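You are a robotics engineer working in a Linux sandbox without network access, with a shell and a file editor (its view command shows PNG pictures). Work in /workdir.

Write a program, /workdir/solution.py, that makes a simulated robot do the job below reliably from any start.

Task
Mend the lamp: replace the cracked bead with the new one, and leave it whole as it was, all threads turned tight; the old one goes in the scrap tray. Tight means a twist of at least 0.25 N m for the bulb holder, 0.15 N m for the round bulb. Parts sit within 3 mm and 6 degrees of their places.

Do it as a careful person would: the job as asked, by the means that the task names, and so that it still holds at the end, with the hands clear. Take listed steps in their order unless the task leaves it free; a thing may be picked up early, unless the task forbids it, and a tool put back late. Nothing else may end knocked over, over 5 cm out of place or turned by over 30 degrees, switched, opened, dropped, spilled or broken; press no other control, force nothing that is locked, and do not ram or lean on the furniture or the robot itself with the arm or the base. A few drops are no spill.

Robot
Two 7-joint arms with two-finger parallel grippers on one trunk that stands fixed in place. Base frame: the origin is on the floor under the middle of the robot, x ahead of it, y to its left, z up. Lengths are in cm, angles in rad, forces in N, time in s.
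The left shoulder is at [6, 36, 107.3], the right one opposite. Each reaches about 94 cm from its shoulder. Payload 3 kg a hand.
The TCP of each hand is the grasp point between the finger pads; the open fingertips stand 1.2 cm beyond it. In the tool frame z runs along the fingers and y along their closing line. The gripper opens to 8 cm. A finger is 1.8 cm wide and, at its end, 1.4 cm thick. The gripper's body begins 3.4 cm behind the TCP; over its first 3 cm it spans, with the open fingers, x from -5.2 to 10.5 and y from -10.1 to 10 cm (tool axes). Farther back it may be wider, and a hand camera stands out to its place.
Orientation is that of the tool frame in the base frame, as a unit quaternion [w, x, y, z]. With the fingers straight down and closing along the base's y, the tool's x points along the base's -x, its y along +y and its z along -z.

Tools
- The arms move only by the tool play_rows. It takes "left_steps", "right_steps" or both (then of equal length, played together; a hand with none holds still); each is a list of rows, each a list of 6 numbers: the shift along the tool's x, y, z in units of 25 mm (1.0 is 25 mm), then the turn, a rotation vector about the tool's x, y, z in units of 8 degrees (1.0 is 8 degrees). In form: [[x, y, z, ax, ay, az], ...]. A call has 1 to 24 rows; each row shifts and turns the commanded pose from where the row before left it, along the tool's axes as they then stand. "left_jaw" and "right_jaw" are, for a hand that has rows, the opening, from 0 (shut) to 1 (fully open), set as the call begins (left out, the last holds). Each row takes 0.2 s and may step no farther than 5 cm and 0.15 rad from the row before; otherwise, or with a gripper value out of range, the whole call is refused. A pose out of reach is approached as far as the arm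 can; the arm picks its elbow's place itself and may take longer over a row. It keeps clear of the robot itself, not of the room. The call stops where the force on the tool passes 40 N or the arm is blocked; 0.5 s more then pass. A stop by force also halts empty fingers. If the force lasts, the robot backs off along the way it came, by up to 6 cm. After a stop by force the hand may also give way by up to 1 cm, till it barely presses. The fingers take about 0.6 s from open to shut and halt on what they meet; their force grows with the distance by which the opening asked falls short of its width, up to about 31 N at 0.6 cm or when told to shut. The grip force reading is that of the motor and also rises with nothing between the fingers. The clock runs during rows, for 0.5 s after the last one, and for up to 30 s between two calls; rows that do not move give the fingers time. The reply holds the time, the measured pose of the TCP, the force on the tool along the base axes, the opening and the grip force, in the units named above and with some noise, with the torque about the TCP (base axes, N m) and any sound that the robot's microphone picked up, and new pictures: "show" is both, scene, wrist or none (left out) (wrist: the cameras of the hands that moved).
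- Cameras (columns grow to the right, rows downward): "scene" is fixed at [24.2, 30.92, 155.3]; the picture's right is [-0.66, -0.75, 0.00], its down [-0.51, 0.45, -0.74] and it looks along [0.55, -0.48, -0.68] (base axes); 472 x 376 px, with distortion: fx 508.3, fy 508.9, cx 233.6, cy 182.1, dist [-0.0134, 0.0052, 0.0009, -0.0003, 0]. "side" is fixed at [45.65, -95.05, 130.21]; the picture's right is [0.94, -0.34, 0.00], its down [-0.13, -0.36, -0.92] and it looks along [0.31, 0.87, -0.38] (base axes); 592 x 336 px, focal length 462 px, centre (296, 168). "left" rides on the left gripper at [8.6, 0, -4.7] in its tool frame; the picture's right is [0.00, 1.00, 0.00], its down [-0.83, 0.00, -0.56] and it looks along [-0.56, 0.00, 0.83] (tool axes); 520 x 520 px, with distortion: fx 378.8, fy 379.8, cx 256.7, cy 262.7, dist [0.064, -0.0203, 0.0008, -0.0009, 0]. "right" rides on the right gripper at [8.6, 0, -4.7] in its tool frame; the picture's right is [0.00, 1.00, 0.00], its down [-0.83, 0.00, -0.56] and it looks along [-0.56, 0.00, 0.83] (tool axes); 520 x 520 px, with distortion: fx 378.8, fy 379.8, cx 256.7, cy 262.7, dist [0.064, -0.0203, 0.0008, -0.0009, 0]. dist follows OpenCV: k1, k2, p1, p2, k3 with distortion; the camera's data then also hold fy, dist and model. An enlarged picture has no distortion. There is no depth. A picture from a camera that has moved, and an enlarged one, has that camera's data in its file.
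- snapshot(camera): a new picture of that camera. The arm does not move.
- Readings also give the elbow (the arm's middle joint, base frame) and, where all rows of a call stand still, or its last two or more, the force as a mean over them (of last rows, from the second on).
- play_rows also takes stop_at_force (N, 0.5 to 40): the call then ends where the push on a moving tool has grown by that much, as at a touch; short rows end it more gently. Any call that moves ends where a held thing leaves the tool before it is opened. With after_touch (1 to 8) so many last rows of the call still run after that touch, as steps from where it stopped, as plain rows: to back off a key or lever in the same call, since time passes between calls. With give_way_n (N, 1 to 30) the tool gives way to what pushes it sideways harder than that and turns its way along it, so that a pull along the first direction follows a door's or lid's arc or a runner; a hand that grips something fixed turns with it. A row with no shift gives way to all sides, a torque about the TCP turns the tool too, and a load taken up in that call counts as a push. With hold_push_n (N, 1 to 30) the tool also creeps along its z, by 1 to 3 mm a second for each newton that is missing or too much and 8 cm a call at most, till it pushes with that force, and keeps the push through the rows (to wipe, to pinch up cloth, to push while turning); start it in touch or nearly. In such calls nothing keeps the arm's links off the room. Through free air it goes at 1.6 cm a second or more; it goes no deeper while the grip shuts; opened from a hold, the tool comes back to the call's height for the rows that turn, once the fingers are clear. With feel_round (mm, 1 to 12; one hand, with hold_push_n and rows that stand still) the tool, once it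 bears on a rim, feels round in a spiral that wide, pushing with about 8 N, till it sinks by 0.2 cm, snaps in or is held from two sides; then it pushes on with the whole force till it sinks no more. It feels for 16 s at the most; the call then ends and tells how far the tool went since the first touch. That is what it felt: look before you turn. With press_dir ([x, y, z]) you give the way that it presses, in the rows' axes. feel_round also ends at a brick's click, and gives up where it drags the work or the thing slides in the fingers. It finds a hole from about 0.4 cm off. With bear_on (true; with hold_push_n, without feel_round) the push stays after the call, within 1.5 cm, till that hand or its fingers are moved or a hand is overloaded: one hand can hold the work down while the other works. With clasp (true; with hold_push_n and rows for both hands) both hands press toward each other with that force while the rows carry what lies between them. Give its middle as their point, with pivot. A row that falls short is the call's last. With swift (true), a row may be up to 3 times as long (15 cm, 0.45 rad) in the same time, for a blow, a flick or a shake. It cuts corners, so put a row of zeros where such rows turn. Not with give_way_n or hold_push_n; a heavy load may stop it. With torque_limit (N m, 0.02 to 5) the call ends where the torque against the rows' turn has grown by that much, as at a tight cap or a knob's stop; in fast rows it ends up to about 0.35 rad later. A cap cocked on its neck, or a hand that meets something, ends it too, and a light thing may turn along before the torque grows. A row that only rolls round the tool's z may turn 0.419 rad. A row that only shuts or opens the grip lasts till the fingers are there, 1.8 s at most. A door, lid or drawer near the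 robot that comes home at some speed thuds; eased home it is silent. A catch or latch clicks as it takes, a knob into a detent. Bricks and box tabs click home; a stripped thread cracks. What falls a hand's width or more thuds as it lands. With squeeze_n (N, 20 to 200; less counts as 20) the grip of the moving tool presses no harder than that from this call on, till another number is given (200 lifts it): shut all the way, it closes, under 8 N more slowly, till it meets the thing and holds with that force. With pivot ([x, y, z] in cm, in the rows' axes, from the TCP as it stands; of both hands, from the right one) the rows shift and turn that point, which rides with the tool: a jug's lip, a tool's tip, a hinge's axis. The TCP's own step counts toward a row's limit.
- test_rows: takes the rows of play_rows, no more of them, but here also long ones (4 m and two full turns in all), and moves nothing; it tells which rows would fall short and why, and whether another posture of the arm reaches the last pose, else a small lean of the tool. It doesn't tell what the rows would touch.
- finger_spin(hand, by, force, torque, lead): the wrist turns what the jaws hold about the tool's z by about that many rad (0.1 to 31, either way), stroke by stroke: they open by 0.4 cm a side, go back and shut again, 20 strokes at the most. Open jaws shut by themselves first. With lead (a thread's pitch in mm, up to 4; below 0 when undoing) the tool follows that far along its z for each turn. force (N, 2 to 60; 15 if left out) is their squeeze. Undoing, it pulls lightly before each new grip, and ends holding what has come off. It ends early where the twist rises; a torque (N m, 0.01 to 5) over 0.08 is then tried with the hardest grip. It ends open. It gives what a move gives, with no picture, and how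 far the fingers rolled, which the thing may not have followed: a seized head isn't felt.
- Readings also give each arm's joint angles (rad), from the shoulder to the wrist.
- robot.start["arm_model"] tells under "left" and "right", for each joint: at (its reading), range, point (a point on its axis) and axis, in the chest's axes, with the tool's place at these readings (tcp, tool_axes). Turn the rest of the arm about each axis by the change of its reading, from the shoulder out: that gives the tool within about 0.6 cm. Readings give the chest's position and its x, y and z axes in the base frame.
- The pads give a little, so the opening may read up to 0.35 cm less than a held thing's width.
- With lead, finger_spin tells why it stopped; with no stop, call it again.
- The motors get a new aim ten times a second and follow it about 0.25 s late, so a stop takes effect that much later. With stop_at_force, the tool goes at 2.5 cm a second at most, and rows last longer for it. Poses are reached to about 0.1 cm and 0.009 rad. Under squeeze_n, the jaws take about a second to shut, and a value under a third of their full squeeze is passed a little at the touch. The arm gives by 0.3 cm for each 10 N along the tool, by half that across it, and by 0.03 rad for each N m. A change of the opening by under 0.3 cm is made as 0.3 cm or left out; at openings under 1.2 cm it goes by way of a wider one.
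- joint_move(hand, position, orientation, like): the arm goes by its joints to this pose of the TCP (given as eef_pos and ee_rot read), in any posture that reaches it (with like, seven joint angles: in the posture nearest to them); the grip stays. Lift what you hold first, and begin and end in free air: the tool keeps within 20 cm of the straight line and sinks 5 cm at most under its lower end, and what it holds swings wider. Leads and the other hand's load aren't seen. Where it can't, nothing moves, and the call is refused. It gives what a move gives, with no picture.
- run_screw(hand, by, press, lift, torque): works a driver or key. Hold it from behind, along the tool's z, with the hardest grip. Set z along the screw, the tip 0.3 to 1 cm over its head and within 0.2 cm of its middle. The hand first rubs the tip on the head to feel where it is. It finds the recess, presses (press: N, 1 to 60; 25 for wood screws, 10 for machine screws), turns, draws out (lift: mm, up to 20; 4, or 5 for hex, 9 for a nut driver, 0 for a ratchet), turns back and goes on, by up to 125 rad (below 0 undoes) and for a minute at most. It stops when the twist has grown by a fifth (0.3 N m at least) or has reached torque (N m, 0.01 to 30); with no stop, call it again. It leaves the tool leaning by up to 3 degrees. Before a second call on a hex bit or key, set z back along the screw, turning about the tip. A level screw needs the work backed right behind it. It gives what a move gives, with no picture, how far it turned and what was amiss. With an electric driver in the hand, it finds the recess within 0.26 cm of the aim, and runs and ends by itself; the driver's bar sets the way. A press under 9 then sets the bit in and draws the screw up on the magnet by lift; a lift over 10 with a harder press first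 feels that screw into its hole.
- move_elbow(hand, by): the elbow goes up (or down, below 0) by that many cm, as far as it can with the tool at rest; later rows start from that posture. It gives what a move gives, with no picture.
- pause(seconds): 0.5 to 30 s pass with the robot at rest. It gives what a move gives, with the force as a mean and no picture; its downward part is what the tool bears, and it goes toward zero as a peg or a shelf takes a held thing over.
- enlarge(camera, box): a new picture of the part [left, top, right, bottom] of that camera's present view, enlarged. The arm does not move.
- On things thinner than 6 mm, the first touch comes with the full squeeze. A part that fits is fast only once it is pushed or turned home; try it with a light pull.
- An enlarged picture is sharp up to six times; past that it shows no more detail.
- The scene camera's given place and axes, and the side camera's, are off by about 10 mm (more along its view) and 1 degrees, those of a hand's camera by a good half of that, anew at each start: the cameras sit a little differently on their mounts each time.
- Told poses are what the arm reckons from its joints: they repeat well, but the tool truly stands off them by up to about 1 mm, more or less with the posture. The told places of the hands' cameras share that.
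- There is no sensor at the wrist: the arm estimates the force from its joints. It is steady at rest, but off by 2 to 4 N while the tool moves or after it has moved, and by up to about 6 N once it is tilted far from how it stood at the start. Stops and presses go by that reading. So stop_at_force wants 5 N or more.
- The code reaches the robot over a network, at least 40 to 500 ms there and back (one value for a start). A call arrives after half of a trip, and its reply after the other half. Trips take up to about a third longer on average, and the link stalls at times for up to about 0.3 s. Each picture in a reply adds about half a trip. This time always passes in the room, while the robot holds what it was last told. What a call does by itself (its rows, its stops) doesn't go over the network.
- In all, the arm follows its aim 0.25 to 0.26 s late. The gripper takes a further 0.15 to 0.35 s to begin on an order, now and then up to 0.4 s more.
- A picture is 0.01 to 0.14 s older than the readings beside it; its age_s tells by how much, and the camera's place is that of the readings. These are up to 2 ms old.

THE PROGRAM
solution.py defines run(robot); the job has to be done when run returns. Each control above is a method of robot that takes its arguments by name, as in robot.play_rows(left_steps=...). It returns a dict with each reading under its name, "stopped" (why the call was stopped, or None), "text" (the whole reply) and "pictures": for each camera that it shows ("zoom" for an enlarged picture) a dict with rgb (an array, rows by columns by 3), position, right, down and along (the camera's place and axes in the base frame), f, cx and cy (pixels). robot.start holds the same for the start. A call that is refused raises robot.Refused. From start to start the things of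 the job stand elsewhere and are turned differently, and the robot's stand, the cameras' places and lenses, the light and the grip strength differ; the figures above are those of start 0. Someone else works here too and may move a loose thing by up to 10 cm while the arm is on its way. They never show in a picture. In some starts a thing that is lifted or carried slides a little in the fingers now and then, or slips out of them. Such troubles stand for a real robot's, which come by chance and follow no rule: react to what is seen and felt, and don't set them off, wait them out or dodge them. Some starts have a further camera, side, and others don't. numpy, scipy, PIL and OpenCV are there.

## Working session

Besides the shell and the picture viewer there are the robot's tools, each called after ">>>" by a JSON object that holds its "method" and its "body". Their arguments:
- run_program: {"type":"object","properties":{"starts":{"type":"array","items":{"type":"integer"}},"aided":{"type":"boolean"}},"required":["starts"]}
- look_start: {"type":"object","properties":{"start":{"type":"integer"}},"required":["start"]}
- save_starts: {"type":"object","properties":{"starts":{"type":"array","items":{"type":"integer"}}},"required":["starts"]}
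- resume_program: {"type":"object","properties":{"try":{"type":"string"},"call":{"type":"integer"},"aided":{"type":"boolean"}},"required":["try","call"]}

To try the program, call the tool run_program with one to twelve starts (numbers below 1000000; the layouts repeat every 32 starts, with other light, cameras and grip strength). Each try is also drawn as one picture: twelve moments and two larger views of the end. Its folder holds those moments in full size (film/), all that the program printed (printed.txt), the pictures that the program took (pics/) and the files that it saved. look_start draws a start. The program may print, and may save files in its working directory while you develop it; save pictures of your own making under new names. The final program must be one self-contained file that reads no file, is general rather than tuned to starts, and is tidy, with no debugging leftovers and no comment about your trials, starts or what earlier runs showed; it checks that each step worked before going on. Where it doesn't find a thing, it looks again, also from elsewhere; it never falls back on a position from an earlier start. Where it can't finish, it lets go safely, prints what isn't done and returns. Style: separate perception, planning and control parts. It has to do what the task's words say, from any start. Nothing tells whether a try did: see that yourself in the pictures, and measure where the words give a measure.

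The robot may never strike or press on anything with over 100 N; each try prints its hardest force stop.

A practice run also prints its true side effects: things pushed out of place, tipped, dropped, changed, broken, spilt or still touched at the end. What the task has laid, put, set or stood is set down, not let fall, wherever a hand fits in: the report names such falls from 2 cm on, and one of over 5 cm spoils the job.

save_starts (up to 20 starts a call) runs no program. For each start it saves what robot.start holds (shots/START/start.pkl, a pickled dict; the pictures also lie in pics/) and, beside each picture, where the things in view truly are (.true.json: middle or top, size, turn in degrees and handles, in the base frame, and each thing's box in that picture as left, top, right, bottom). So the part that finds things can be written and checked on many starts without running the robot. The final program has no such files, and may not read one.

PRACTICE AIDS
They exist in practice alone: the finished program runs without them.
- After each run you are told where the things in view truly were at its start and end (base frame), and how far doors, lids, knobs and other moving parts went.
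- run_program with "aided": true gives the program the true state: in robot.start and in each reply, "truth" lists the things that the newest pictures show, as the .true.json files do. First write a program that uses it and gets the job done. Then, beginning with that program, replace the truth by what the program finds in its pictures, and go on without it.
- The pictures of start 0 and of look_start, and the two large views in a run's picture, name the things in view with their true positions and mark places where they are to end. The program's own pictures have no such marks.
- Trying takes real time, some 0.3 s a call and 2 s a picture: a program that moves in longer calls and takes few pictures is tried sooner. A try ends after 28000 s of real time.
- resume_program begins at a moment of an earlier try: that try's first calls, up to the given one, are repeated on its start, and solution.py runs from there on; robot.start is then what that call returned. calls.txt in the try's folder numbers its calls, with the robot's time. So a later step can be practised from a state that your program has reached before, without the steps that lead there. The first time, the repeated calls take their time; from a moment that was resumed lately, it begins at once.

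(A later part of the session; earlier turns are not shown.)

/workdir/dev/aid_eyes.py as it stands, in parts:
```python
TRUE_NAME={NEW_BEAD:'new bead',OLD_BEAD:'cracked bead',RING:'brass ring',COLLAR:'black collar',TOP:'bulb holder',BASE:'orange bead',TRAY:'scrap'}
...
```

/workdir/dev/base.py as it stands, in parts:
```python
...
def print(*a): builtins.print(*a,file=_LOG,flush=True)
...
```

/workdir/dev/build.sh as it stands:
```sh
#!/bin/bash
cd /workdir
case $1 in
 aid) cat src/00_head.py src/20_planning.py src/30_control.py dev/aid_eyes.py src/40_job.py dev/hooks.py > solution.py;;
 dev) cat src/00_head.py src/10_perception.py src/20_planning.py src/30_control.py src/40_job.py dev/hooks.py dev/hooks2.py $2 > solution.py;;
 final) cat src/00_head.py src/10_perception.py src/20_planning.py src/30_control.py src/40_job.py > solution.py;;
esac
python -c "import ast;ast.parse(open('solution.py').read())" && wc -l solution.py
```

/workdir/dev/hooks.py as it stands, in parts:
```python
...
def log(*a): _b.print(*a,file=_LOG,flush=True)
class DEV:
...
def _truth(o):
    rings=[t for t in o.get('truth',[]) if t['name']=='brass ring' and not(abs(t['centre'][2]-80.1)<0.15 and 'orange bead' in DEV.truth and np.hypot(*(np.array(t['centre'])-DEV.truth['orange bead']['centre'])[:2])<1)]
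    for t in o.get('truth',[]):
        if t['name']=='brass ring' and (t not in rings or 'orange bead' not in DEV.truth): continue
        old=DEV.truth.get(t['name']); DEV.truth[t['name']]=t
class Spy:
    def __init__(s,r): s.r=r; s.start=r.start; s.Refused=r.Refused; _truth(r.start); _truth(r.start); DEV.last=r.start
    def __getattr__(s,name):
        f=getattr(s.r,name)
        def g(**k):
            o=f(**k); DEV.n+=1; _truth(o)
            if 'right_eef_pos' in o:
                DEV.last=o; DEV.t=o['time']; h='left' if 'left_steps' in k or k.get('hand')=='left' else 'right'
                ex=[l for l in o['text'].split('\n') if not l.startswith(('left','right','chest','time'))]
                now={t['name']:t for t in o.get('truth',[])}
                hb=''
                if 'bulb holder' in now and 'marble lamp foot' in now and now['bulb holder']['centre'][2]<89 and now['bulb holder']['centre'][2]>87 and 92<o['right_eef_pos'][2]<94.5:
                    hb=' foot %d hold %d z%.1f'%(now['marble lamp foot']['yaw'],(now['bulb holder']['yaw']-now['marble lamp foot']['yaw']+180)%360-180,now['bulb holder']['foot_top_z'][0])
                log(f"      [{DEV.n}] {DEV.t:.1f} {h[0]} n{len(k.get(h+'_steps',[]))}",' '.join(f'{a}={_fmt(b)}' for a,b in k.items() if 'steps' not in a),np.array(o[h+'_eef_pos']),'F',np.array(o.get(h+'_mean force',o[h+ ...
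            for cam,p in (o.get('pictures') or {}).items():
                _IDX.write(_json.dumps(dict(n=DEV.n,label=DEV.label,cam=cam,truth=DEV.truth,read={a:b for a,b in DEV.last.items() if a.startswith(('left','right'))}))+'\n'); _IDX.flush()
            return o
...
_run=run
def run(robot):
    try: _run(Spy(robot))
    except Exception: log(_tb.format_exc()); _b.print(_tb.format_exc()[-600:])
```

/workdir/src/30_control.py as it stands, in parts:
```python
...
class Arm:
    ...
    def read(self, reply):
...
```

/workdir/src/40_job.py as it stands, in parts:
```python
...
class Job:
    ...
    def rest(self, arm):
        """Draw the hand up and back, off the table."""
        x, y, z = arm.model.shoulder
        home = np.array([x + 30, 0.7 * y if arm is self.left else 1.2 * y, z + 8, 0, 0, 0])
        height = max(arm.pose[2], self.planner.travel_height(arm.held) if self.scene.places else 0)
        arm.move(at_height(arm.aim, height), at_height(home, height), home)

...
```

```bash
cd /workdir && python - <<'E'
import pickle,numpy as np
for s in range(32):
    d=pickle.load(open(f'shots/{s}/start.pkl','rb'))
    print(s,d['left_eef_pos'],d['right_eef_pos'],d['chest position'],list(d['pictures']))
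E
```

```text
0 [33.42, 2.86, 117.2] [47.68, -39.12, 119.29] [0.0, 0.0, 107.31] ['scene', 'right', 'left', 'side']
1 [44.78, 18.7, 112.3] [57.45, -14.15, 111.44] [0.0, 0.02, 107.3] ['scene', 'right', 'left', 'side']
2 [54.34, 15.32, 110.87] [44.57, -26.73, 118.66] [-0.02, -0.0, 107.32] ['scene', 'right', 'left', 'side']
3 [63.09, 2.62, 115.66] [45.31, -29.73, 108.79] [-0.0, -0.01, 107.29] ['scene', 'right', 'left', 'side']
4 [47.58, 9.73, 117.39] [48.63, -40.76, 110.53] [0.0, 0.0, 107.3] ['scene', 'right', 'left', 'side']
5 [47.49, 9.75, 116.47] [43.36, -30.61, 113.49] [0.0, 0.0, 107.32] ['scene', 'right', 'left', 'side']
6 [40.74, 5.16, 110.97] [45.66, -39.02, 118.33] [-0.02, -0.0, 107.29] ['scene', 'right', 'left', 'side']
7 [59.36, 19.12, 114.06] [43.28, -29.38, 113.75] [0.0, 0.01, 107.29] ['scene', 'right', 'left', 'side']
8 [55.14, 11.09, 112.57] [59.48, -33.42, 111.87] [-0.01, 0.01, 107.28] ['scene', 'right', 'left', 'side']
9 [53.16, 3.5, 117.88] [40.69, -48.57, 117.05] [0.01, 0.01, 107.3] ['scene', 'right', 'left', 'side']
10 [61.98, 12.33, 117.56] [60.05, -32.44, 110.07] [0.0, 0.0, 107.28] ['scene', 'right', 'left', 'side']
11 [33.36, 3.61, 114.21] [56.43, -40.89, 111.49] [-0.01, -0.0, 107.29] ['scene', 'right', 'left', 'side']
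12 [46.15, 14.94, 113.23] [61.24, -31.58, 112.53] [-0.0, 0.01, 107.3] ['scene', 'right', 'left', 'side']
13 [59.87, 9.07, 116.16] [51.07, -44.3, 115.47] [0.01, 0.0, 107.29] ['scene', 'right', 'left', 'side']
14 [47.11, 11.76, 112.18] [44.88, -28.2, 119.16] [0.0, 0.01, 107.29] ['scene', 'right', 'left', 'side']
15 [56.56, 19.25, 113.17] [47.2, -29.2, 116.33] [-0.01, -0.01, 107.28] ['scene', 'right', 'left', 'side']
16 [50.69, 21.4, 115.1] [60.43, -28.67, 117.05] [0.01, 0.01, 107.3] ['scene', 'right', 'left', 'side']
17 [33.32, 4.24, 116.78] [43.55, -36.52, 116.63] [0.02, -0.01, 107.3] ['scene', 'right', 'left', 'side']
18 [55.68, 3.28, 111.83] [42.08, -35.7, 111.4] [-0.01, 0.02, 107.3] ['scene', 'right', 'left', 'side']
19 [51.33, 20.83, 110.84] [57.0, -26.51, 116.4] [0.0, -0.0, 107.3] ['scene', 'right', 'left', 'side']
20 [52.46, 20.36, 111.14] [53.46, -25.7, 117.52] [0.01, 0.02, 107.28] ['scene', 'right', 'left', 'side']
21 [33.34, 4.21, 112.45] [48.86, -47.49, 116.01] [-0.0, -0.01, 107.31] ['scene', 'right', 'left', 'side']
22 [55.15, 16.3, 119.18] [64.07, -24.82, 117.8] [-0.01, -0.01, 107.32] ['scene', 'right', 'left', 'side']
23 [51.93, 10.24, 111.59] [42.69, -39.09, 109.4] [-0.0, -0.02, 107.29] ['scene', 'right', 'left', 'side']
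24 [45.15, 17.85, 113.8] [53.4, -33.0, 112.65] [-0.0, 0.01, 107.3] ['scene', 'right', 'left', 'side']
25 [55.68, 22.37, 114.11] [61.13, -19.26, 115.4] [0.0, -0.0, 107.29] ['scene', 'right', 'left', 'side']
26 [44.21, 19.97, 110.43] [52.83, -22.56, 111.46] [0.0, -0.0, 107.29] ['scene', 'right', 'left', 'side']
27 [49.99, 22.48, 117.17] [60.27, -20.34, 110.23] [0.01, 0.01, 107.3] ['scene', 'right', 'left', 'side']
28 [47.2, 11.2, 119.24] [41.89, -35.73, 110.16] [-0.0, -0.0, 107.29] ['scene', 'right', 'left', 'side']
29 [47.25, 11.07, 110.79] [42.36, -29.36, 115.55] [-0.03, -0.0, 107.3] ['scene', 'right', 'left', 'side']
30 [54.72, 22.27, 114.72] [44.13, -26.46, 110.93] [-0.0, -0.01, 107.29] ['scene', 'right', 'left', 'side']
31 [52.54, 26.98, 118.71] [63.25, -25.68, 113.49] [-0.0, -0.02, 107.32] ['scene', 'right', 'left', 'side']
```

```bash
cd /workdir && python - <<'E'
p='src/40_job.py'; s=open(p).read()
s=s.replace("home = np.array([x + 30, 0.7 * y if arm is self.left else 1.2 * y, z + 8, 0, 0, 0])","home = np.array([x + 30, 1.25 * y, z + 6, 0, 0, 0])")
open(p,'w').write(s)
p='dev/hooks.py'; s=open(p).read()
s=s.replace("""        old=DEV.truth.get(t['name']); DEV.truth[t['name']]=t
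""","""        old=DEV.truth.get(t['name']); DEV.truth[t['name']]=t
        c=lambda t:np.array(t.get('centre',t.get('top')))
        if old and np.linalg.norm(c(t)-c(old))>1 and 'right_eef_pos' in DEV.last and min(np.linalg.norm(c(t)-DEV.last[h+'_eef_pos']) for h in('left','right'))>6 and t['name']!='brass ring': log('   MOVED',t['name'],c(old),'->',c(t),t.get('tilt'))
""")
s=s.replace("o=f(**k); DEV.n+=1; _truth(o)\n            if 'right_eef_pos' in o:\n                DEV.last=o;","o=f(**k); DEV.n+=1\n            if 'right_eef_pos' in o: DEV.last=o\n            _truth(o)\n            if 'right_eef_pos' in o:\n                DEV.last=o;")
s=s.replace("""    try: _run(Spy(robot))
""","""    spy=Spy(robot)
    try:
        _run(spy); DEV.label='end'; spy.snapshot(camera='right'); spy.snapshot(camera='scene')
        for n in TRUE_NAME.values():
            t=DEV.truth.get(n)
            if t: log('END',n,t.get('centre',t.get('top')),'tilt',t.get('tilt'))
""")
open(p,'w').write(s)
E
dev/build.sh aid
```

```text
802 solution.py
```

>>> {"method": "run_program", "body": {"starts": [1,2,3,4,5,6,7,8,9,10,11,12], "aided": true}}

```text
start 1: the program ran to its end; ended at 264 s after 133 calls; force stops 0; side effects: none; picture: runs/020_start1/film.png
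truly, at the start (base frame, cm): marble lamp foot middle [68.6, 3.4, 80.5], turned -100.0 degrees; orange bead middle [68.4, 3.5, 77.9], turned -100.0 degrees; brass ring middle [68.4, 3.5, 80.1], turned -100.0 degrees; new bead middle [60.5, 16.6, 75.7], turned 178.0 degrees; brass ring middle [68.4, 3.5, 84.5], turned -100.0 degrees; black collar middle [68.4, 3.5, 85.6], turned -100.0 degrees; green enamel shade middle [68.4, 3.5, 89.1], turned -100.0 degrees; bulb holder middle [68.4, 3.5, 87.9], turned -100.0 degrees; round bulb middle [68.4, 3.5, 91.5], turned -100.0 degrees; cracked bead middle [68.4, 3.5, 82.3], turned -100.0 degrees; scrap top [82.4, 12.7, 74.4], turned -86.0 degrees; drying tea towel middle [63.9, 54.8, 118.6], its own corners [[64.4, 43.9, 106.8], [64.6, 65.9, 108.5], [63.3, 64.8, 107.4], [63.7, 42.9, 109.3]], 6% lying open; bulb stand middle [80.0, -13.0, 75.0], turned -90.0 degrees; silver valve middle [80.2, -34.7, 79.1], turned -90.0 degrees
truly, at the end (base frame, cm): marble lamp foot middle [68.8, 3.4, 80.5], turned -101.0 degrees; orange bead middle [68.6, 3.4, 77.9], turned -101.0 degrees; brass ring middle [68.6, 3.4, 80.1], turned -101.0 degrees; new bead middle [60.5, 16.6, 75.7], turned 178.0 degrees; brass ring middle [68.6, 3.4, 84.5], turned -107.0 degrees; black collar middle [63.9, -28.3, 74.6], turned -117.0 degrees; green enamel shade middle [67.0, -13.0, 76.9], turned 164.0 degrees; bulb holder middle [67.0, -13.0, 75.7], turned -175.0 degrees; round bulb middle [67.0, -13.0, 79.3], turned -175.0 degrees; cracked bead middle [68.6, 3.4, 82.3], turned -101.0 degrees; scrap top [82.4, 12.7, 74.4], turned -86.0 degrees; scrap tray middle [82.4, 12.7, 75.1], turned -86.0 degrees; bulb stand middle [80.0, -13.0, 75.0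], turned -90.0 degrees; drying tea towel middle [63.9, 54.8, 118.6], its own corners [[64.4, 43.9, 106.8], [64.6, 65.9, 108.5], [63.3, 64.8, 107.4], [63.7, 42.9, 109.3]], 6% lying open; lamp leaflet middle [100.4, -3.7, 87.3], turned -96.0 degrees; orange valve middle [87.4, -31.4, 79.1], turned -90.0 degrees
Not done: the ring slipped out of the fingers

start 2: the program ran to its end; ended at 601 s after 322 calls; force stops 0; side effects: none; picture: runs/020_start2/film.png
truly, at the start (base frame, cm): marble lamp foot middle [78.6, -6.7, 80.5], turned -77.0 degrees; orange bead middle [78.4, -6.8, 77.9], turned -77.0 degrees; brass ring middle [78.4, -6.8, 80.1], turned -77.0 degrees; new bead middle [58.1, 6.2, 75.7], turned -109.0 degrees; brass ring middle [78.4, -6.8, 84.5], turned -77.0 degrees; black collar middle [78.4, -6.8, 85.6], turned -77.0 degrees; green enamel shade middle [78.4, -6.8, 89.1], turned -77.0 degrees; bulb holder middle [78.4, -6.8, 87.9], turned -77.0 degrees; round bulb middle [78.4, -6.8, 91.5], turned -77.0 degrees; cracked bead middle [78.4, -6.8, 82.3], turned -77.0 degrees; scrap top [74.3, 8.0, 74.4], turned 114.0 degrees; drying tea towel middle [63.9, 49.8, 118.6], its own corners [[64.4, 38.9, 106.8], [64.6, 60.9, 108.5], [63.3, 59.8, 107.4], [63.7, 37.9, 109.3]], 6% lying open; drying tea towel middle [72.0, 49.1, 95.2], its own corners [[73.3, 36.8, 85.4], [73.2, 59.2, 85.2], [71.4, 60.7, 84.1], [71.3, 38.3, 83.9]], 5% lying open; scrap tray middle [74.3, 8.0, 75.1], turned 114.0 degrees
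truly, at the end (base frame, cm): marble lamp foot middle [78.9, -6.9, 80.5], turned -89.0 degrees; orange bead middle [78.7, -6.9, 77.9], turned -90.0 degrees; brass ring middle [78.7, -7.0, 80.1], turned -90.0 degrees; new bead middle [78.8, -7.0, 82.3], turned -141.0 degrees; brass ring middle [78.8, -7.0, 84.5], turned -93.0 degrees; black collar middle [78.7, -7.0, 85.6], turned -92.0 degrees; green enamel shade middle [78.8, -6.9, 89.1], turned 158.0 degrees; bulb holder middle [78.7, -6.9, 87.9], turned 158.0 degrees; round bulb middle [78.7, -6.9, 91.5], turned 158.0 degrees; cracked bead middle [74.6, 7.9, 76.1], turned -63.0 degrees; scrap top [74.3, 8.0, 74.4], turned 114.0 degrees; drying tea towel middle [63.9, 49.8, 118.6], its own corners [[64.4, 38.9, 106.8], [64.6, 60.9, 108.5], [63.3, 59.8, 107.4], [63.7, 37.9, 109.3]], 6% lying open; drying tea towel middle [72.0, 49.1, 95.2], its own corners [[73.3, 36.8, 85.4], [73.2, 59.2, 85.2], [71.4, 60.7, 84.1], [71.3, 38.3, 83.9]], 5% lying open

start 3: the program ran to its end; ended at 168 s after 102 calls; force stops 0; side effects: none; picture: runs/020_start3/film.png
truly, at the start (base frame, cm): marble lamp foot middle [76.7, -24.4, 80.5], turned -94.0 degrees; orange bead middle [76.5, -24.4, 77.9], turned -94.0 degrees; brass ring middle [76.5, -24.4, 80.1], turned -94.0 degrees; new bead middle [68.8, -11.5, 75.7], turned 173.0 degrees; brass ring middle [76.5, -24.4, 84.5], turned -94.0 degrees; black collar middle [76.5, -24.4, 85.6], turned -94.0 degrees; green enamel shade middle [76.5, -24.4, 89.1], turned -94.0 degrees; bulb holder middle [76.5, -24.4, 87.9], turned -94.0 degrees; round bulb middle [76.5, -24.4, 91.5], turned -94.0 degrees; cracked bead middle [76.5, -24.4, 82.3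], turned -94.0 degrees; scrap top [86.2, -6.7, 74.4], turned -73.0 degrees; drying tea towel middle [73.9, 34.8, 118.6], its own corners [[74.4, 23.9, 106.8], [74.6, 45.9, 108.5], [73.3, 44.8, 107.4], [73.7, 22.9, 109.3]], 6% lying open; drying tea towel middle [82.0, 34.1, 95.2], its own corners [[83.3, 21.8, 85.4], [83.2, 44.2, 85.2], [81.4, 45.7, 84.1], [81.3, 23.3, 83.9]], 5% lying open
truly, at the end (base frame, cm): marble lamp foot middle [76.6, -24.6, 80.5], turned -93.0 degrees; orange bead middle [76.4, -24.6, 77.9], turned -93.0 degrees; brass ring middle [76.4, -24.6, 80.1], turned -93.0 degrees; new bead middle [68.8, -11.5, 75.7], turned 173.0 degrees; brass ring middle [76.4, -24.6, 84.5], turned -93.0 degrees; black collar middle [76.4, -24.6, 85.6], turned -93.0 degrees; green enamel shade middle [76.4, -33.8, 76.9], turned -127.0 degrees; bulb holder middle [76.4, -33.9, 75.7], turned -106.0 degrees; round bulb middle [76.4, -33.9, 79.3], turned -106.0 degrees; cracked bead middle [76.4, -24.6, 82.3], turned -93.0 degrees; scrap top [86.2, -6.7, 74.4], turned -73.0 degrees; bulb stand middle [90.0, -33.0, 75.0], turned -90.0 degrees; silver valve middle [90.2, -54.7, 79.1], turned -90.0 degrees; orange valve middle [97.4, -51.4, 79.1], turned -90.0 degrees; silver valve middle [90.2, -61.3, 79.1], turned -90.0 degrees; silver valve middle [97.4, -58.0, 79.1], turned -90.0 degrees
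Not done: the lamp top slipped out of the fingers

start 4: the program ran to its end; ended at 583 s after 335 calls; force stops 0; side effects: none; picture: runs/020_start4/film.png
truly, at the start (base frame, cm): marble lamp foot middle [64.1, -18.6, 80.5], turned -104.0 degrees; orange bead middle [63.9, -18.5, 77.9], turned -104.0 degrees; brass ring middle [63.9, -18.5, 80.1], turned -104.0 degrees; new bead middle [83.8, -25.6, 75.7], turned 141.0 degrees; brass ring middle [63.9, -18.5, 84.5], turned -104.0 degrees; black collar middle [63.9, -18.5, 85.6], turned -104.0 degrees; green enamel shade middle [63.9, -18.5, 89.1], turned -104.0 degrees; bulb holder middle [63.9, -18.5, 87.9], turned -104.0 degrees; round bulb middle [63.9, -18.5, 91.5], turned -104.0 degrees; cracked bead middle [63.9, -18.5, 82.3], turned -104.0 degrees; scrap top [81.5, -14.3, 74.4], turned 76.0 degrees; drying tea towel middle [63.9, 34.8, 118.6], its own corners [[64.4, 23.9, 106.8], [64.6, 45.9, 108.5], [63.3, 44.8, 107.4], [63.7, 22.9, 109.3]], 6% lying open; drying tea towel middle [72.0, 34.1, 95.2], its own corners [[73.3, 21.8, 85.4], [73.2, 44.2, 85.2], [71.4, 45.7, 84.1], [71.3, 23.3, 83.9]], 5% lying open
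truly, at the end (base frame, cm): marble lamp foot middle [64.4, -18.8, 80.5], turned -124.0 degrees; orange bead middle [64.3, -18.7, 77.9], turned -124.0 degrees; brass ring middle [64.2, -18.7, 80.1], turned -125.0 degrees; new bead middle [64.2, -18.7, 82.3], turned 31.0 degrees; brass ring middle [64.3, -18.7, 84.5], turned -122.0 degrees; black collar middle [64.2, -18.7, 85.6], turned -126.0 degrees; green enamel shade middle [64.3, -18.6, 89.1], turned 126.0 degrees; bulb holder middle [64.3, -18.7, 87.9], turned 126.0 degrees; round bulb middle [64.3, -18.7, 91.5], turned 126.0 degrees; cracked bead middle [81.5, -14.4, 76.1], turned -105.0 degrees; scrap top [81.5, -14.3, 74.4], turned 76.0 degrees; drying tea towel middle [63.9, 34.8, 118.6], its own corners [[64.4, 23.9, 106.8], [64.6, 45.9, 108.5], [63.3, 44.8, 107.4], [63.7, 22.9, 109.3]], 6% lying open; drying tea towel middle [72.0, 34.1, 95.2], its own corners [[73.3, 21.8, 85.4], [73.2, 44.2, 85.2], [71.4, 45.7, 84.1], [71.3, 23.3, 83.9]], 5% lying open

start 5: the program ran to its end; ended at 305 s after 195 calls; force stops 0; side effects: none; picture: runs/020_start5/film.png
truly, at the start (base frame, cm): marble lamp foot middle [80.1, -11.3, 80.5], turned -107.0 degrees; orange bead middle [79.9, -11.2, 77.9], turned -107.0 degrees; brass ring middle [79.9, -11.2, 80.1], turned -107.0 degrees; new bead middle [65.2, -7.8, 75.7], turned -94.0 degrees; brass ring middle [79.9, -11.2, 84.5], turned -107.0 degrees; black collar middle [79.9, -11.2, 85.6], turned -107.0 degrees; green enamel shade middle [79.9, -11.2, 89.1], turned -107.0 degrees; bulb holder middle [79.9, -11.2, 87.9], turned -107.0 degrees; round bulb middle [79.9, -11.2, 91.5], turned -107.0 degrees; cracked bead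 middle [79.9, -11.2, 82.3], turned -107.0 degrees; scrap top [79.7, 3.1, 74.4], turned -94.0 degrees; drying tea towel middle [63.9, 44.8, 118.6], its own corners [[64.4, 33.9, 106.8], [64.6, 55.9, 108.5], [63.3, 54.8, 107.4], [63.7, 32.9, 109.3]], 6% lying open
truly, at the end (base frame, cm): marble lamp foot middle [80.0, -11.3, 80.5], turned -101.0 degrees; orange bead middle [79.8, -11.2, 77.9], turned -101.0 degrees; brass ring middle [79.8, -11.2, 80.1], turned -101.0 degrees; new bead middle [79.8, -11.2, 82.3], turned -101.0 degrees; brass ring middle [65.3, -46.9, 74.5], turned -123.0 degrees; black collar middle [63.9, -39.7, 74.6], turned -111.0 degrees; green enamel shade middle [68.4, -24.9, 76.9], turned 160.0 degrees; bulb holder middle [68.4, -24.8, 75.7], turned -178.0 degrees; round bulb middle [68.4, -24.8, 79.3], turned -178.0 degrees; cracked bead middle [78.8, 2.8, 76.1], turned -77.0 degrees; scrap top [79.2, 3.6, 74.4], turned -94.0 degrees; silver valve middle [80.2, -44.7, 79.1], turned -90.0 degrees; silver valve middle [80.2, -51.3, 79.1], turned -90.0 degrees; valve block middle [83.8, -48.0, 74.8], turned -90.0 degrees; silver valve middle [87.4, -48.0, 79.1], turned -90.0 degrees; orange valve middle [87.4, -41.4, 79.1], turned -90.0 degrees
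Not done: the ring slipped out of the fingers

start 6: the program ran to its end; ended at 497 s after 314 calls; force stops 0; side effects: none; picture: runs/020_start6/film.png
truly, at the start (base frame, cm): marble lamp foot middle [74.0, -18.9, 80.5], turned -87.0 degrees; orange bead middle [73.8, -18.9, 77.9], turned -87.0 degrees; brass ring middle [73.8, -18.9, 80.1], turned -87.0 degrees; new bead middle [70.9, -6.6, 75.7], turned 109.0 degrees; brass ring middle [73.8, -18.9, 84.5], turned -87.0 degrees; black collar middle [73.8, -18.9, 85.6], turned -87.0 degrees; green enamel shade middle [73.8, -18.9, 89.1], turned -87.0 degrees; bulb holder middle [73.8, -18.9, 87.9], turned -87.0 degrees; round bulb middle [73.8, -18.9, 91.5], turned -87.0 degrees; cracked bead middle [73.8, -18.9, 82.3], turned -87.0 degrees; scrap top [86.9, -6.2, 74.4], turned -90.0 degrees
truly, at the end (base frame, cm): marble lamp foot middle [74.0, -18.9, 80.5], turned -85.0 degrees; orange bead middle [73.8, -18.9, 77.9], turned -85.0 degrees; brass ring middle [73.8, -18.9, 80.1], turned -85.0 degrees; new bead middle [73.8, -18.9, 82.3], turned 154.0 degrees; brass ring middle [73.8, -18.9, 84.5], turned -95.0 degrees; black collar middle [73.7, -18.9, 85.6], turned -82.0 degrees; green enamel shade middle [73.8, -19.0, 89.1], turned 161.0 degrees; bulb holder middle [73.8, -18.9, 87.9], turned 164.0 degrees; round bulb middle [73.8, -18.9, 91.5], turned 164.0 degrees; cracked bead middle [86.4, -6.7, 76.1], turned -155.0 degrees; scrap top [86.5, -6.6, 74.4], turned -90.0 degrees; drying tea towel middle [68.9, 39.8, 118.6], its own corners [[69.4, 28.9, 106.8], [69.6, 50.9, 108.5], [68.3, 49.8, 107.4], [68.7, 27.9, 109.3]], 6% lying open

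start 7: the program ran to its end; ended at 548 s after 349 calls; force stops 0; side effects: none; picture: runs/020_start7/film.png
truly, at the start (base frame, cm): marble lamp foot middle [69.4, -11.3, 80.5], turned -57.0 degrees; orange bead middle [69.3, -11.4, 77.9], turned -57.0 degrees; brass ring middle [69.3, -11.4, 80.1], turned -57.0 degrees; new bead middle [82.5, -11.7, 75.7], turned -119.0 degrees; brass ring middle [69.3, -11.4, 84.5], turned -57.0 degrees; black collar middle [69.3, -11.4, 85.6], turned -57.0 degrees; green enamel shade middle [69.3, -11.4, 89.1], turned -57.0 degrees; bulb holder middle [69.3, -11.4, 87.9], turned -57.0 degrees; round bulb middle [69.3, -11.4, 91.5], turned -57.0 degrees; cracked bead middle [69.3, -11.4, 82.3], turned -57.0 degrees; scrap top [87.2, -0.6, 74.4], turned 44.0 degrees; drying tea towel middle [68.9, 44.8, 118.6], its own corners [[69.4, 33.9, 106.8], [69.6, 55.9, 108.5], [68.3, 54.8, 107.4], [68.7, 32.9, 109.3]], 6% lying open; drying tea towel middle [77.0, 44.1, 95.2], its own corners [[78.3, 31.8, 85.4], [78.2, 54.2, 85.2], [76.4, 55.7, 84.1], [76.3, 33.3, 83.9]], 5% lying open
truly, at the end (base frame, cm): marble lamp foot middle [69.7, -11.3, 80.5], turned -60.0 degrees; orange bead middle [69.5, -11.4, 77.9], turned -61.0 degrees; brass ring middle [69.6, -11.5, 80.1], turned -60.0 degrees; new bead middle [69.5, -11.4, 82.3], turned -146.0 degrees; brass ring middle [69.6, -11.4, 84.5], turned -54.0 degrees; black collar middle [69.6, -11.4, 85.6], turned -60.0 degrees; green enamel shade middle [69.5, -11.4, 89.1], turned -167.0 degrees; bulb holder middle [69.5, -11.4, 87.9], turned -165.0 degrees; round bulb middle [69.5, -11.4, 91.5], turned -165.0 degrees; cracked bead middle [86.6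, -0.9, 76.1], turned -58.0 degrees; scrap top [86.4, -1.0, 74.4], turned 44.0 degrees; drying tea towel middle [68.3, 44.7, 118.5], its own corners [[68.7, 33.8, 106.6], [69.1, 56.1, 108.1], [68.2, 55.2, 107.7], [67.8, 32.3, 109.2]], 5% lying open; drying tea towel middle [76.5, 44.3, 95.2], its own corners [[77.2, 32.2, 85.1], [77.9, 54.8, 85.2], [76.1, 55.9, 83.9], [75.3, 33.0, 84.0]], 5% lying open

start 8: the program ran to its end; ended at 334 s after 194 calls; force stops 0; side effects: bl bead is still touched; picture: runs/020_start8/film.png
truly, at the start (base frame, cm): marble lamp foot middle [72.1, -12.8, 80.5], turned -98.0 degrees; orange bead middle [71.9, -12.8, 77.9], turned -98.0 degrees; brass ring middle [71.9, -12.8, 80.1], turned -98.0 degrees; new bead middle [76.2, 13.7, 75.7], turned -172.0 degrees; brass ring middle [71.9, -12.8, 84.5], turned -98.0 degrees; black collar middle [71.9, -12.8, 85.6], turned -98.0 degrees; green enamel shade middle [71.9, -12.8, 89.1], turned -98.0 degrees; bulb holder middle [71.9, -12.8, 87.9], turned -98.0 degrees; round bulb middle [71.9, -12.8, 91.5], turned -98.0 degrees; cracked bead middle [71.9, -12.8, 82.3], turned -98.0 degrees; scrap top [87.0, -3.3, 74.4], turned -116.0 degrees; drying tea towel middle [68.9, 49.8, 118.6], its own corners [[69.4, 38.9, 106.8], [69.6, 60.9, 108.5], [68.3, 59.8, 107.4], [68.7, 37.9, 109.3]], 6% lying open; silver valve middle [85.2, -39.7, 79.1], turned -90.0 degrees; silver valve middle [85.2, -46.3, 79.1], turned -90.0 degrees
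truly, at the end (base frame, cm): marble lamp foot middle [72.1, -12.9, 80.5], turned -98.0 degrees; orange bead middle [71.9, -12.9, 77.9], turned -98.0 degrees; brass ring middle [71.9, -12.9, 80.1], turned -98.0 degrees; new bead middle [72.1, -12.8, 87.7], turned 171.0 degrees; brass ring middle [78.0, -23.5, 74.5], turned -37.0 degrees; black collar middle [69.0, -44.3, 74.6], turned -90.0 degrees; green enamel shade middle [68.9, -29.3, 76.9], turned 166.0 degrees; bulb holder middle [68.9, -29.3, 75.7], turned -174.0 degrees; round bulb middle [68.9, -29.3, 79.3], turned -174.0 degrees; cracked bead middle [87.0, -4.0, 76.1], turned -122.0 degrees; scrap top [87.0, -3.3, 74.4], turned -116.0 degrees; bulb stand middle [85.0, -18.0, 75.0], turned -90.0 degrees; scrap tray middle [87.0, -3.3, 75.1], turned -116.0 degrees; silver valve middle [85.2, -39.7, 79.1], turned -90.0 degrees; orange valve middle [92.4, -36.4, 79.1], turned -90.0 degrees; drying tea towel middle [68.9, 49.8, 118.6], its own corners [[69.4, 38.9, 106.8], [69.6, 60.9, 108.5], [68.3, 59.8, 107.4], [68.7, 37.9, 109.3]], 6% lying open
Not done: the new bead did not go down to its seat

start 9: the program ran to its end; ended at 227 s after 144 calls; force stops 0; side effects: bl foot is still touched; picture: runs/020_start9/film.png
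truly, at the start (base frame, cm): marble lamp foot middle [68.0, -30.3, 80.5], turned -75.0 degrees; orange bead middle [67.8, -30.3, 77.9], turned -75.0 degrees; brass ring middle [67.8, -30.3, 80.1], turned -75.0 degrees; new bead middle [72.5, -18.3, 75.7], turned -115.0 degrees; brass ring middle [67.8, -30.3, 84.5], turned -75.0 degrees; black collar middle [67.8, -30.3, 85.6], turned -75.0 degrees; green enamel shade middle [67.8, -30.3, 89.1], turned -75.0 degrees; bulb holder middle [67.8, -30.3, 87.9], turned -75.0 degrees; round bulb middle [67.8, -30.3, 91.5], turned -75.0 degrees; cracked bead middle [67.8, -30.3, 82.3], turned -75.0 degrees; scrap top [83.1, -14.7, 74.4], turned -99.0 degrees; drying tea towel middle [63.9, 34.8, 118.6], its own corners [[64.4, 23.9, 106.8], [64.6, 45.9, 108.5], [63.3, 44.8, 107.4], [63.7, 22.9, 109.3]], 6% lying open; drying tea towel middle [72.0, 34.1, 95.2], its own corners [[73.3, 21.8, 85.4], [73.2, 44.2, 85.2], [71.4, 45.7, 84.1], [71.3, 23.3, 83.9]], 5% lying open
truly, at the end (base frame, cm): marble lamp foot middle [68.0, -30.0, 80.5], turned -70.0 degrees; orange bead middle [67.8, -30.1, 77.9], turned -70.0 degrees; brass ring middle [67.8, -30.1, 80.1], turned -70.0 degrees; new bead middle [72.5, -18.3, 75.7], turned -115.0 degrees; green enamel shade middle [64.2, -46.7, 76.9], turned -171.0 degrees; bulb holder middle [64.2, -46.7, 75.7], turned -152.0 degrees; round bulb middle [64.2, -46.7, 79.3], turned -152.0 degrees; cracked bead middle [67.8, -30.0, 82.3], turned -68.0 degrees; scrap top [83.1, -14.7, 74.4], turned -99.0 degrees; bulb stand middle [80.0, -33.0, 75.0], turned -90.0 degrees; scrap tray middle [83.1, -14.7, 75.1], turned -99.0 degrees; silver valve middle [80.2, -54.7, 79.1], turned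 -90.0 degrees; drying tea towel middle [63.9, 34.8, 118.6], its own corners [[64.4, 23.9, 106.8], [64.6, 45.9, 108.5], [63.3, 44.8, 107.4], [63.7, 22.9, 109.3]], 6% lying open; orange valve middle [87.4, -51.4, 79.1], turned -90.0 degrees; silver valve middle [80.2, -61.3, 79.1], turned -90.0 degrees; valve block middle [83.8, -58.0, 74.8], turned -90.0 degrees
Not done: the cracked bead slipped out of the fingers

start 10: the program ran to its end; ended at 561 s after 318 calls; force stops 0; side effects: none; picture: runs/020_start10/film.png
truly, at the start (base frame, cm): marble lamp foot middle [72.4, -13.3, 80.5], turned -60.0 degrees; orange bead middle [72.2, -13.4, 77.9], turned -60.0 degrees; brass ring middle [72.2, -13.4, 80.1], turned -60.0 degrees; new bead middle [68.9, 4.3, 75.7], turned 5.0 degrees; brass ring middle [72.2, -13.4, 84.5], turned -60.0 degrees; black collar middle [72.2, -13.4, 85.6], turned -60.0 degrees; green enamel shade middle [72.2, -13.4, 89.1], turned -60.0 degrees; bulb holder middle [72.2, -13.4, 87.9], turned -60.0 degrees; round bulb middle [72.2, -13.4, 91.5], turned -60.0 degrees; cracked bead middle [72.2, -13.4, 82.3], turned -60.0 degrees; scrap top [86.7, 2.9, 74.4], turned -85.0 degrees; drying tea towel middle [68.9, 44.8, 118.6], its own corners [[69.4, 33.9, 106.8], [69.6, 55.9, 108.5], [68.3, 54.8, 107.4], [68.7, 32.9, 109.3]], 6% lying open; silver valve middle [85.2, -44.7, 79.1], turned -90.0 degrees; drying tea towel middle [77.0, 44.1, 95.2], its own corners [[78.3, 31.8, 85.4], [78.2, 54.2, 85.2], [76.4, 55.7, 84.1], [76.3, 33.3, 83.9]], 5% lying open; silver valve middle [85.2, -51.3, 79.1], turned -90.0 degrees; bulb stand middle [85.0, -23.0, 75.0], turned -90.0 degrees
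truly, at the end (base frame, cm): marble lamp foot middle [72.3, -13.3, 80.5], turned -61.0 degrees; orange bead middle [72.2, -13.4, 77.9], turned -61.0 degrees; brass ring middle [72.2, -13.3, 80.1], turned -61.0 degrees; new bead middle [72.2, -13.3, 82.3], turned 81.0 degrees; brass ring middle [72.2, -13.3, 84.5], turned -58.0 degrees; black collar middle [72.2, -13.3, 85.6], turned -60.0 degrees; green enamel shade middle [72.1, -13.4, 89.1], turned -170.0 degrees; bulb holder middle [72.2, -13.4, 87.9], turned -169.0 degrees; round bulb middle [72.2, -13.4, 91.5], turned -169.0 degrees; cracked bead middle [85.8, 2.4, 76.1], turned -133.0 degrees; scrap top [84.4, 2.3, 74.4], turned -87.0 degrees; drying tea towel middle [68.9, 44.8, 118.6], its own corners [[69.4, 33.9, 106.8], [69.6, 55.9, 108.5], [68.3, 54.8, 107.4], [68.7, 32.9, 109.3]], 6% lying open; drying tea towel middle [77.0, 44.1, 95.2], its own corners [[78.3, 31.8, 85.4], [78.2, 54.2, 85.2], [76.4, 55.7, 84.1], [76.3, 33.3, 83.9]], 5% lying open

start 11: the program ran to its end; ended at 239 s after 146 calls; force stops 0; side effects: bl foot is still touched; picture: runs/020_start11/film.png
truly, at the start (base frame, cm): marble lamp foot middle [63.5, -15.5, 80.5], turned -122.0 degrees; orange bead middle [63.4, -15.4, 77.9], turned -122.0 degrees; brass ring middle [63.4, -15.4, 80.1], turned -122.0 degrees; new bead middle [78.0, 3.7, 75.7], turned -45.0 degrees; brass ring middle [63.4, -15.4, 84.5], turned -122.0 degrees; black collar middle [63.4, -15.4, 85.6], turned -122.0 degrees; green enamel shade middle [63.4, -15.4, 89.1], turned -122.0 degrees; bulb holder middle [63.4, -15.4, 87.9], turned -122.0 degrees; round bulb middle [63.4, -15.4, 91.5], turned -122.0 degrees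; cracked bead middle [63.4, -15.4, 82.3], turned -122.0 degrees; scrap top [79.7, -8.6, 74.4], turned 99.0 degrees; silver valve middle [80.2, -44.7, 79.1], turned -90.0 degrees; silver valve middle [80.2, -51.3, 79.1], turned -90.0 degrees; orange valve middle [87.4, -41.4, 79.1], turned -90.0 degrees
truly, at the end (base frame, cm): marble lamp foot middle [63.7, -15.4, 80.5], turned -122.0 degrees; orange bead middle [63.5, -15.3, 77.9], turned -122.0 degrees; brass ring middle [63.5, -15.3, 80.1], turned -122.0 degrees; new bead middle [78.0, 3.7, 75.7], turned -45.0 degrees; brass ring middle [57.9, -42.3, 74.5], turned -127.0 degrees; black collar middle [64.0, -48.3, 74.6], turned -155.0 degrees; green enamel shade middle [64.0, -32.1, 76.9], turned 141.0 degrees; bulb holder middle [64.0, -32.0, 75.7], turned 161.0 degrees; round bulb middle [64.0, -32.0, 79.3], turned 161.0 degrees; cracked bead middle [63.6, -15.3, 82.3], turned -122.0 degrees; scrap top [79.7, -8.6, 74.4], turned 99.0 degrees; scrap tray middle [79.7, -8.6, 75.1], turned 99.0 degrees; bulb stand middle [80.0, -23.0, 75.0], turned -90.0 degrees; drying tea towel middle [63.9, 44.8, 118.6], its own corners [[64.4, 33.9, 106.8], [64.6, 55.9, 108.5], [63.3, 54.8, 107.4], [63.7, 32.9, 109.3]], 6% lying open; lamp leaflet middle [98.4, -12.3, 87.3], turned -91.0 degrees; silver valve middle [80.2, -44.7, 79.1], turned -90.0 degrees
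Not done: the cracked bead slipped out of the fingers

start 12: the program ran to its end; ended at 505 s after 331 calls; force stops 0; side effects: none; picture: runs/020_start12/film.png
truly, at the start (base frame, cm): marble lamp foot middle [76.5, -7.1, 80.5], turned -91.0 degrees; orange bead middle [76.3, -7.1, 77.9], turned -91.0 degrees; brass ring middle [76.3, -7.1, 80.1], turned -91.0 degrees; new bead middle [65.0, 10.9, 75.7], turned -110.0 degrees; brass ring middle [76.3, -7.1, 84.5], turned -91.0 degrees; black collar middle [76.3, -7.1, 85.6], turned -91.0 degrees; green enamel shade middle [76.3, -7.1, 89.1], turned -91.0 degrees; bulb holder middle [76.3, -7.1, 87.9], turned -91.0 degrees; round bulb middle [76.3, -7.1, 91.5], turned -91.0 degrees; cracked bead middle [76.3, -7.1, 82.3], turned -91.0 degrees; scrap top [78.3, 6.4, 74.4], turned 84.0 degrees; silver valve middle [80.2, -39.7, 79.1], turned -90.0 degrees; drying tea towel middle [63.9, 49.8, 118.6], its own corners [[64.4, 38.9, 106.8], [64.6, 60.9, 108.5], [63.3, 59.8, 107.4], [63.7, 37.9, 109.3]], 6% lying open; silver valve middle [80.2, -46.3, 79.1], turned -90.0 degrees; orange valve middle [87.4, -36.4, 79.1], turned -90.0 degrees; silver valve middle [87.4, -43.0, 79.1], turned -90.0 degrees
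truly, at the end (base frame, cm): marble lamp foot middle [76.8, -7.2, 80.5], turned -110.0 degrees; orange bead middle [76.6, -7.1, 77.9], turned -110.0 degrees; brass ring middle [76.6, -7.1, 80.1], turned -110.0 degrees; new bead middle [76.6, -7.1, 82.3], turned -147.0 degrees; brass ring middle [76.6, -7.1, 84.5], turned -108.0 degrees; black collar middle [76.6, -7.1, 85.6], turned -110.0 degrees; green enamel shade middle [76.6, -7.1, 89.1], turned 135.0 degrees; bulb holder middle [76.6, -7.1, 87.9], turned 136.0 degrees; round bulb middle [76.6, -7.1, 91.5], turned 136.0 degrees; cracked bead middle [77.2, 6.1, 76.1], turned -64.0 degrees; scrap top [77.8, 6.9, 74.4], turned 84.0 degrees; drying tea towel middle [63.9, 49.8, 118.6], its own corners [[64.4, 38.9, 106.8], [64.6, 60.9, 108.5], [63.3, 59.8, 107.4], [63.7, 37.9, 109.3]], 6% lying open; drying tea towel middle [72.0, 49.1, 95.2], its own corners [[73.3, 36.8, 85.4], [73.2, 59.2, 85.2], [71.4, 60.7, 84.1], [71.3, 38.3, 83.9]], 5% lying open
```

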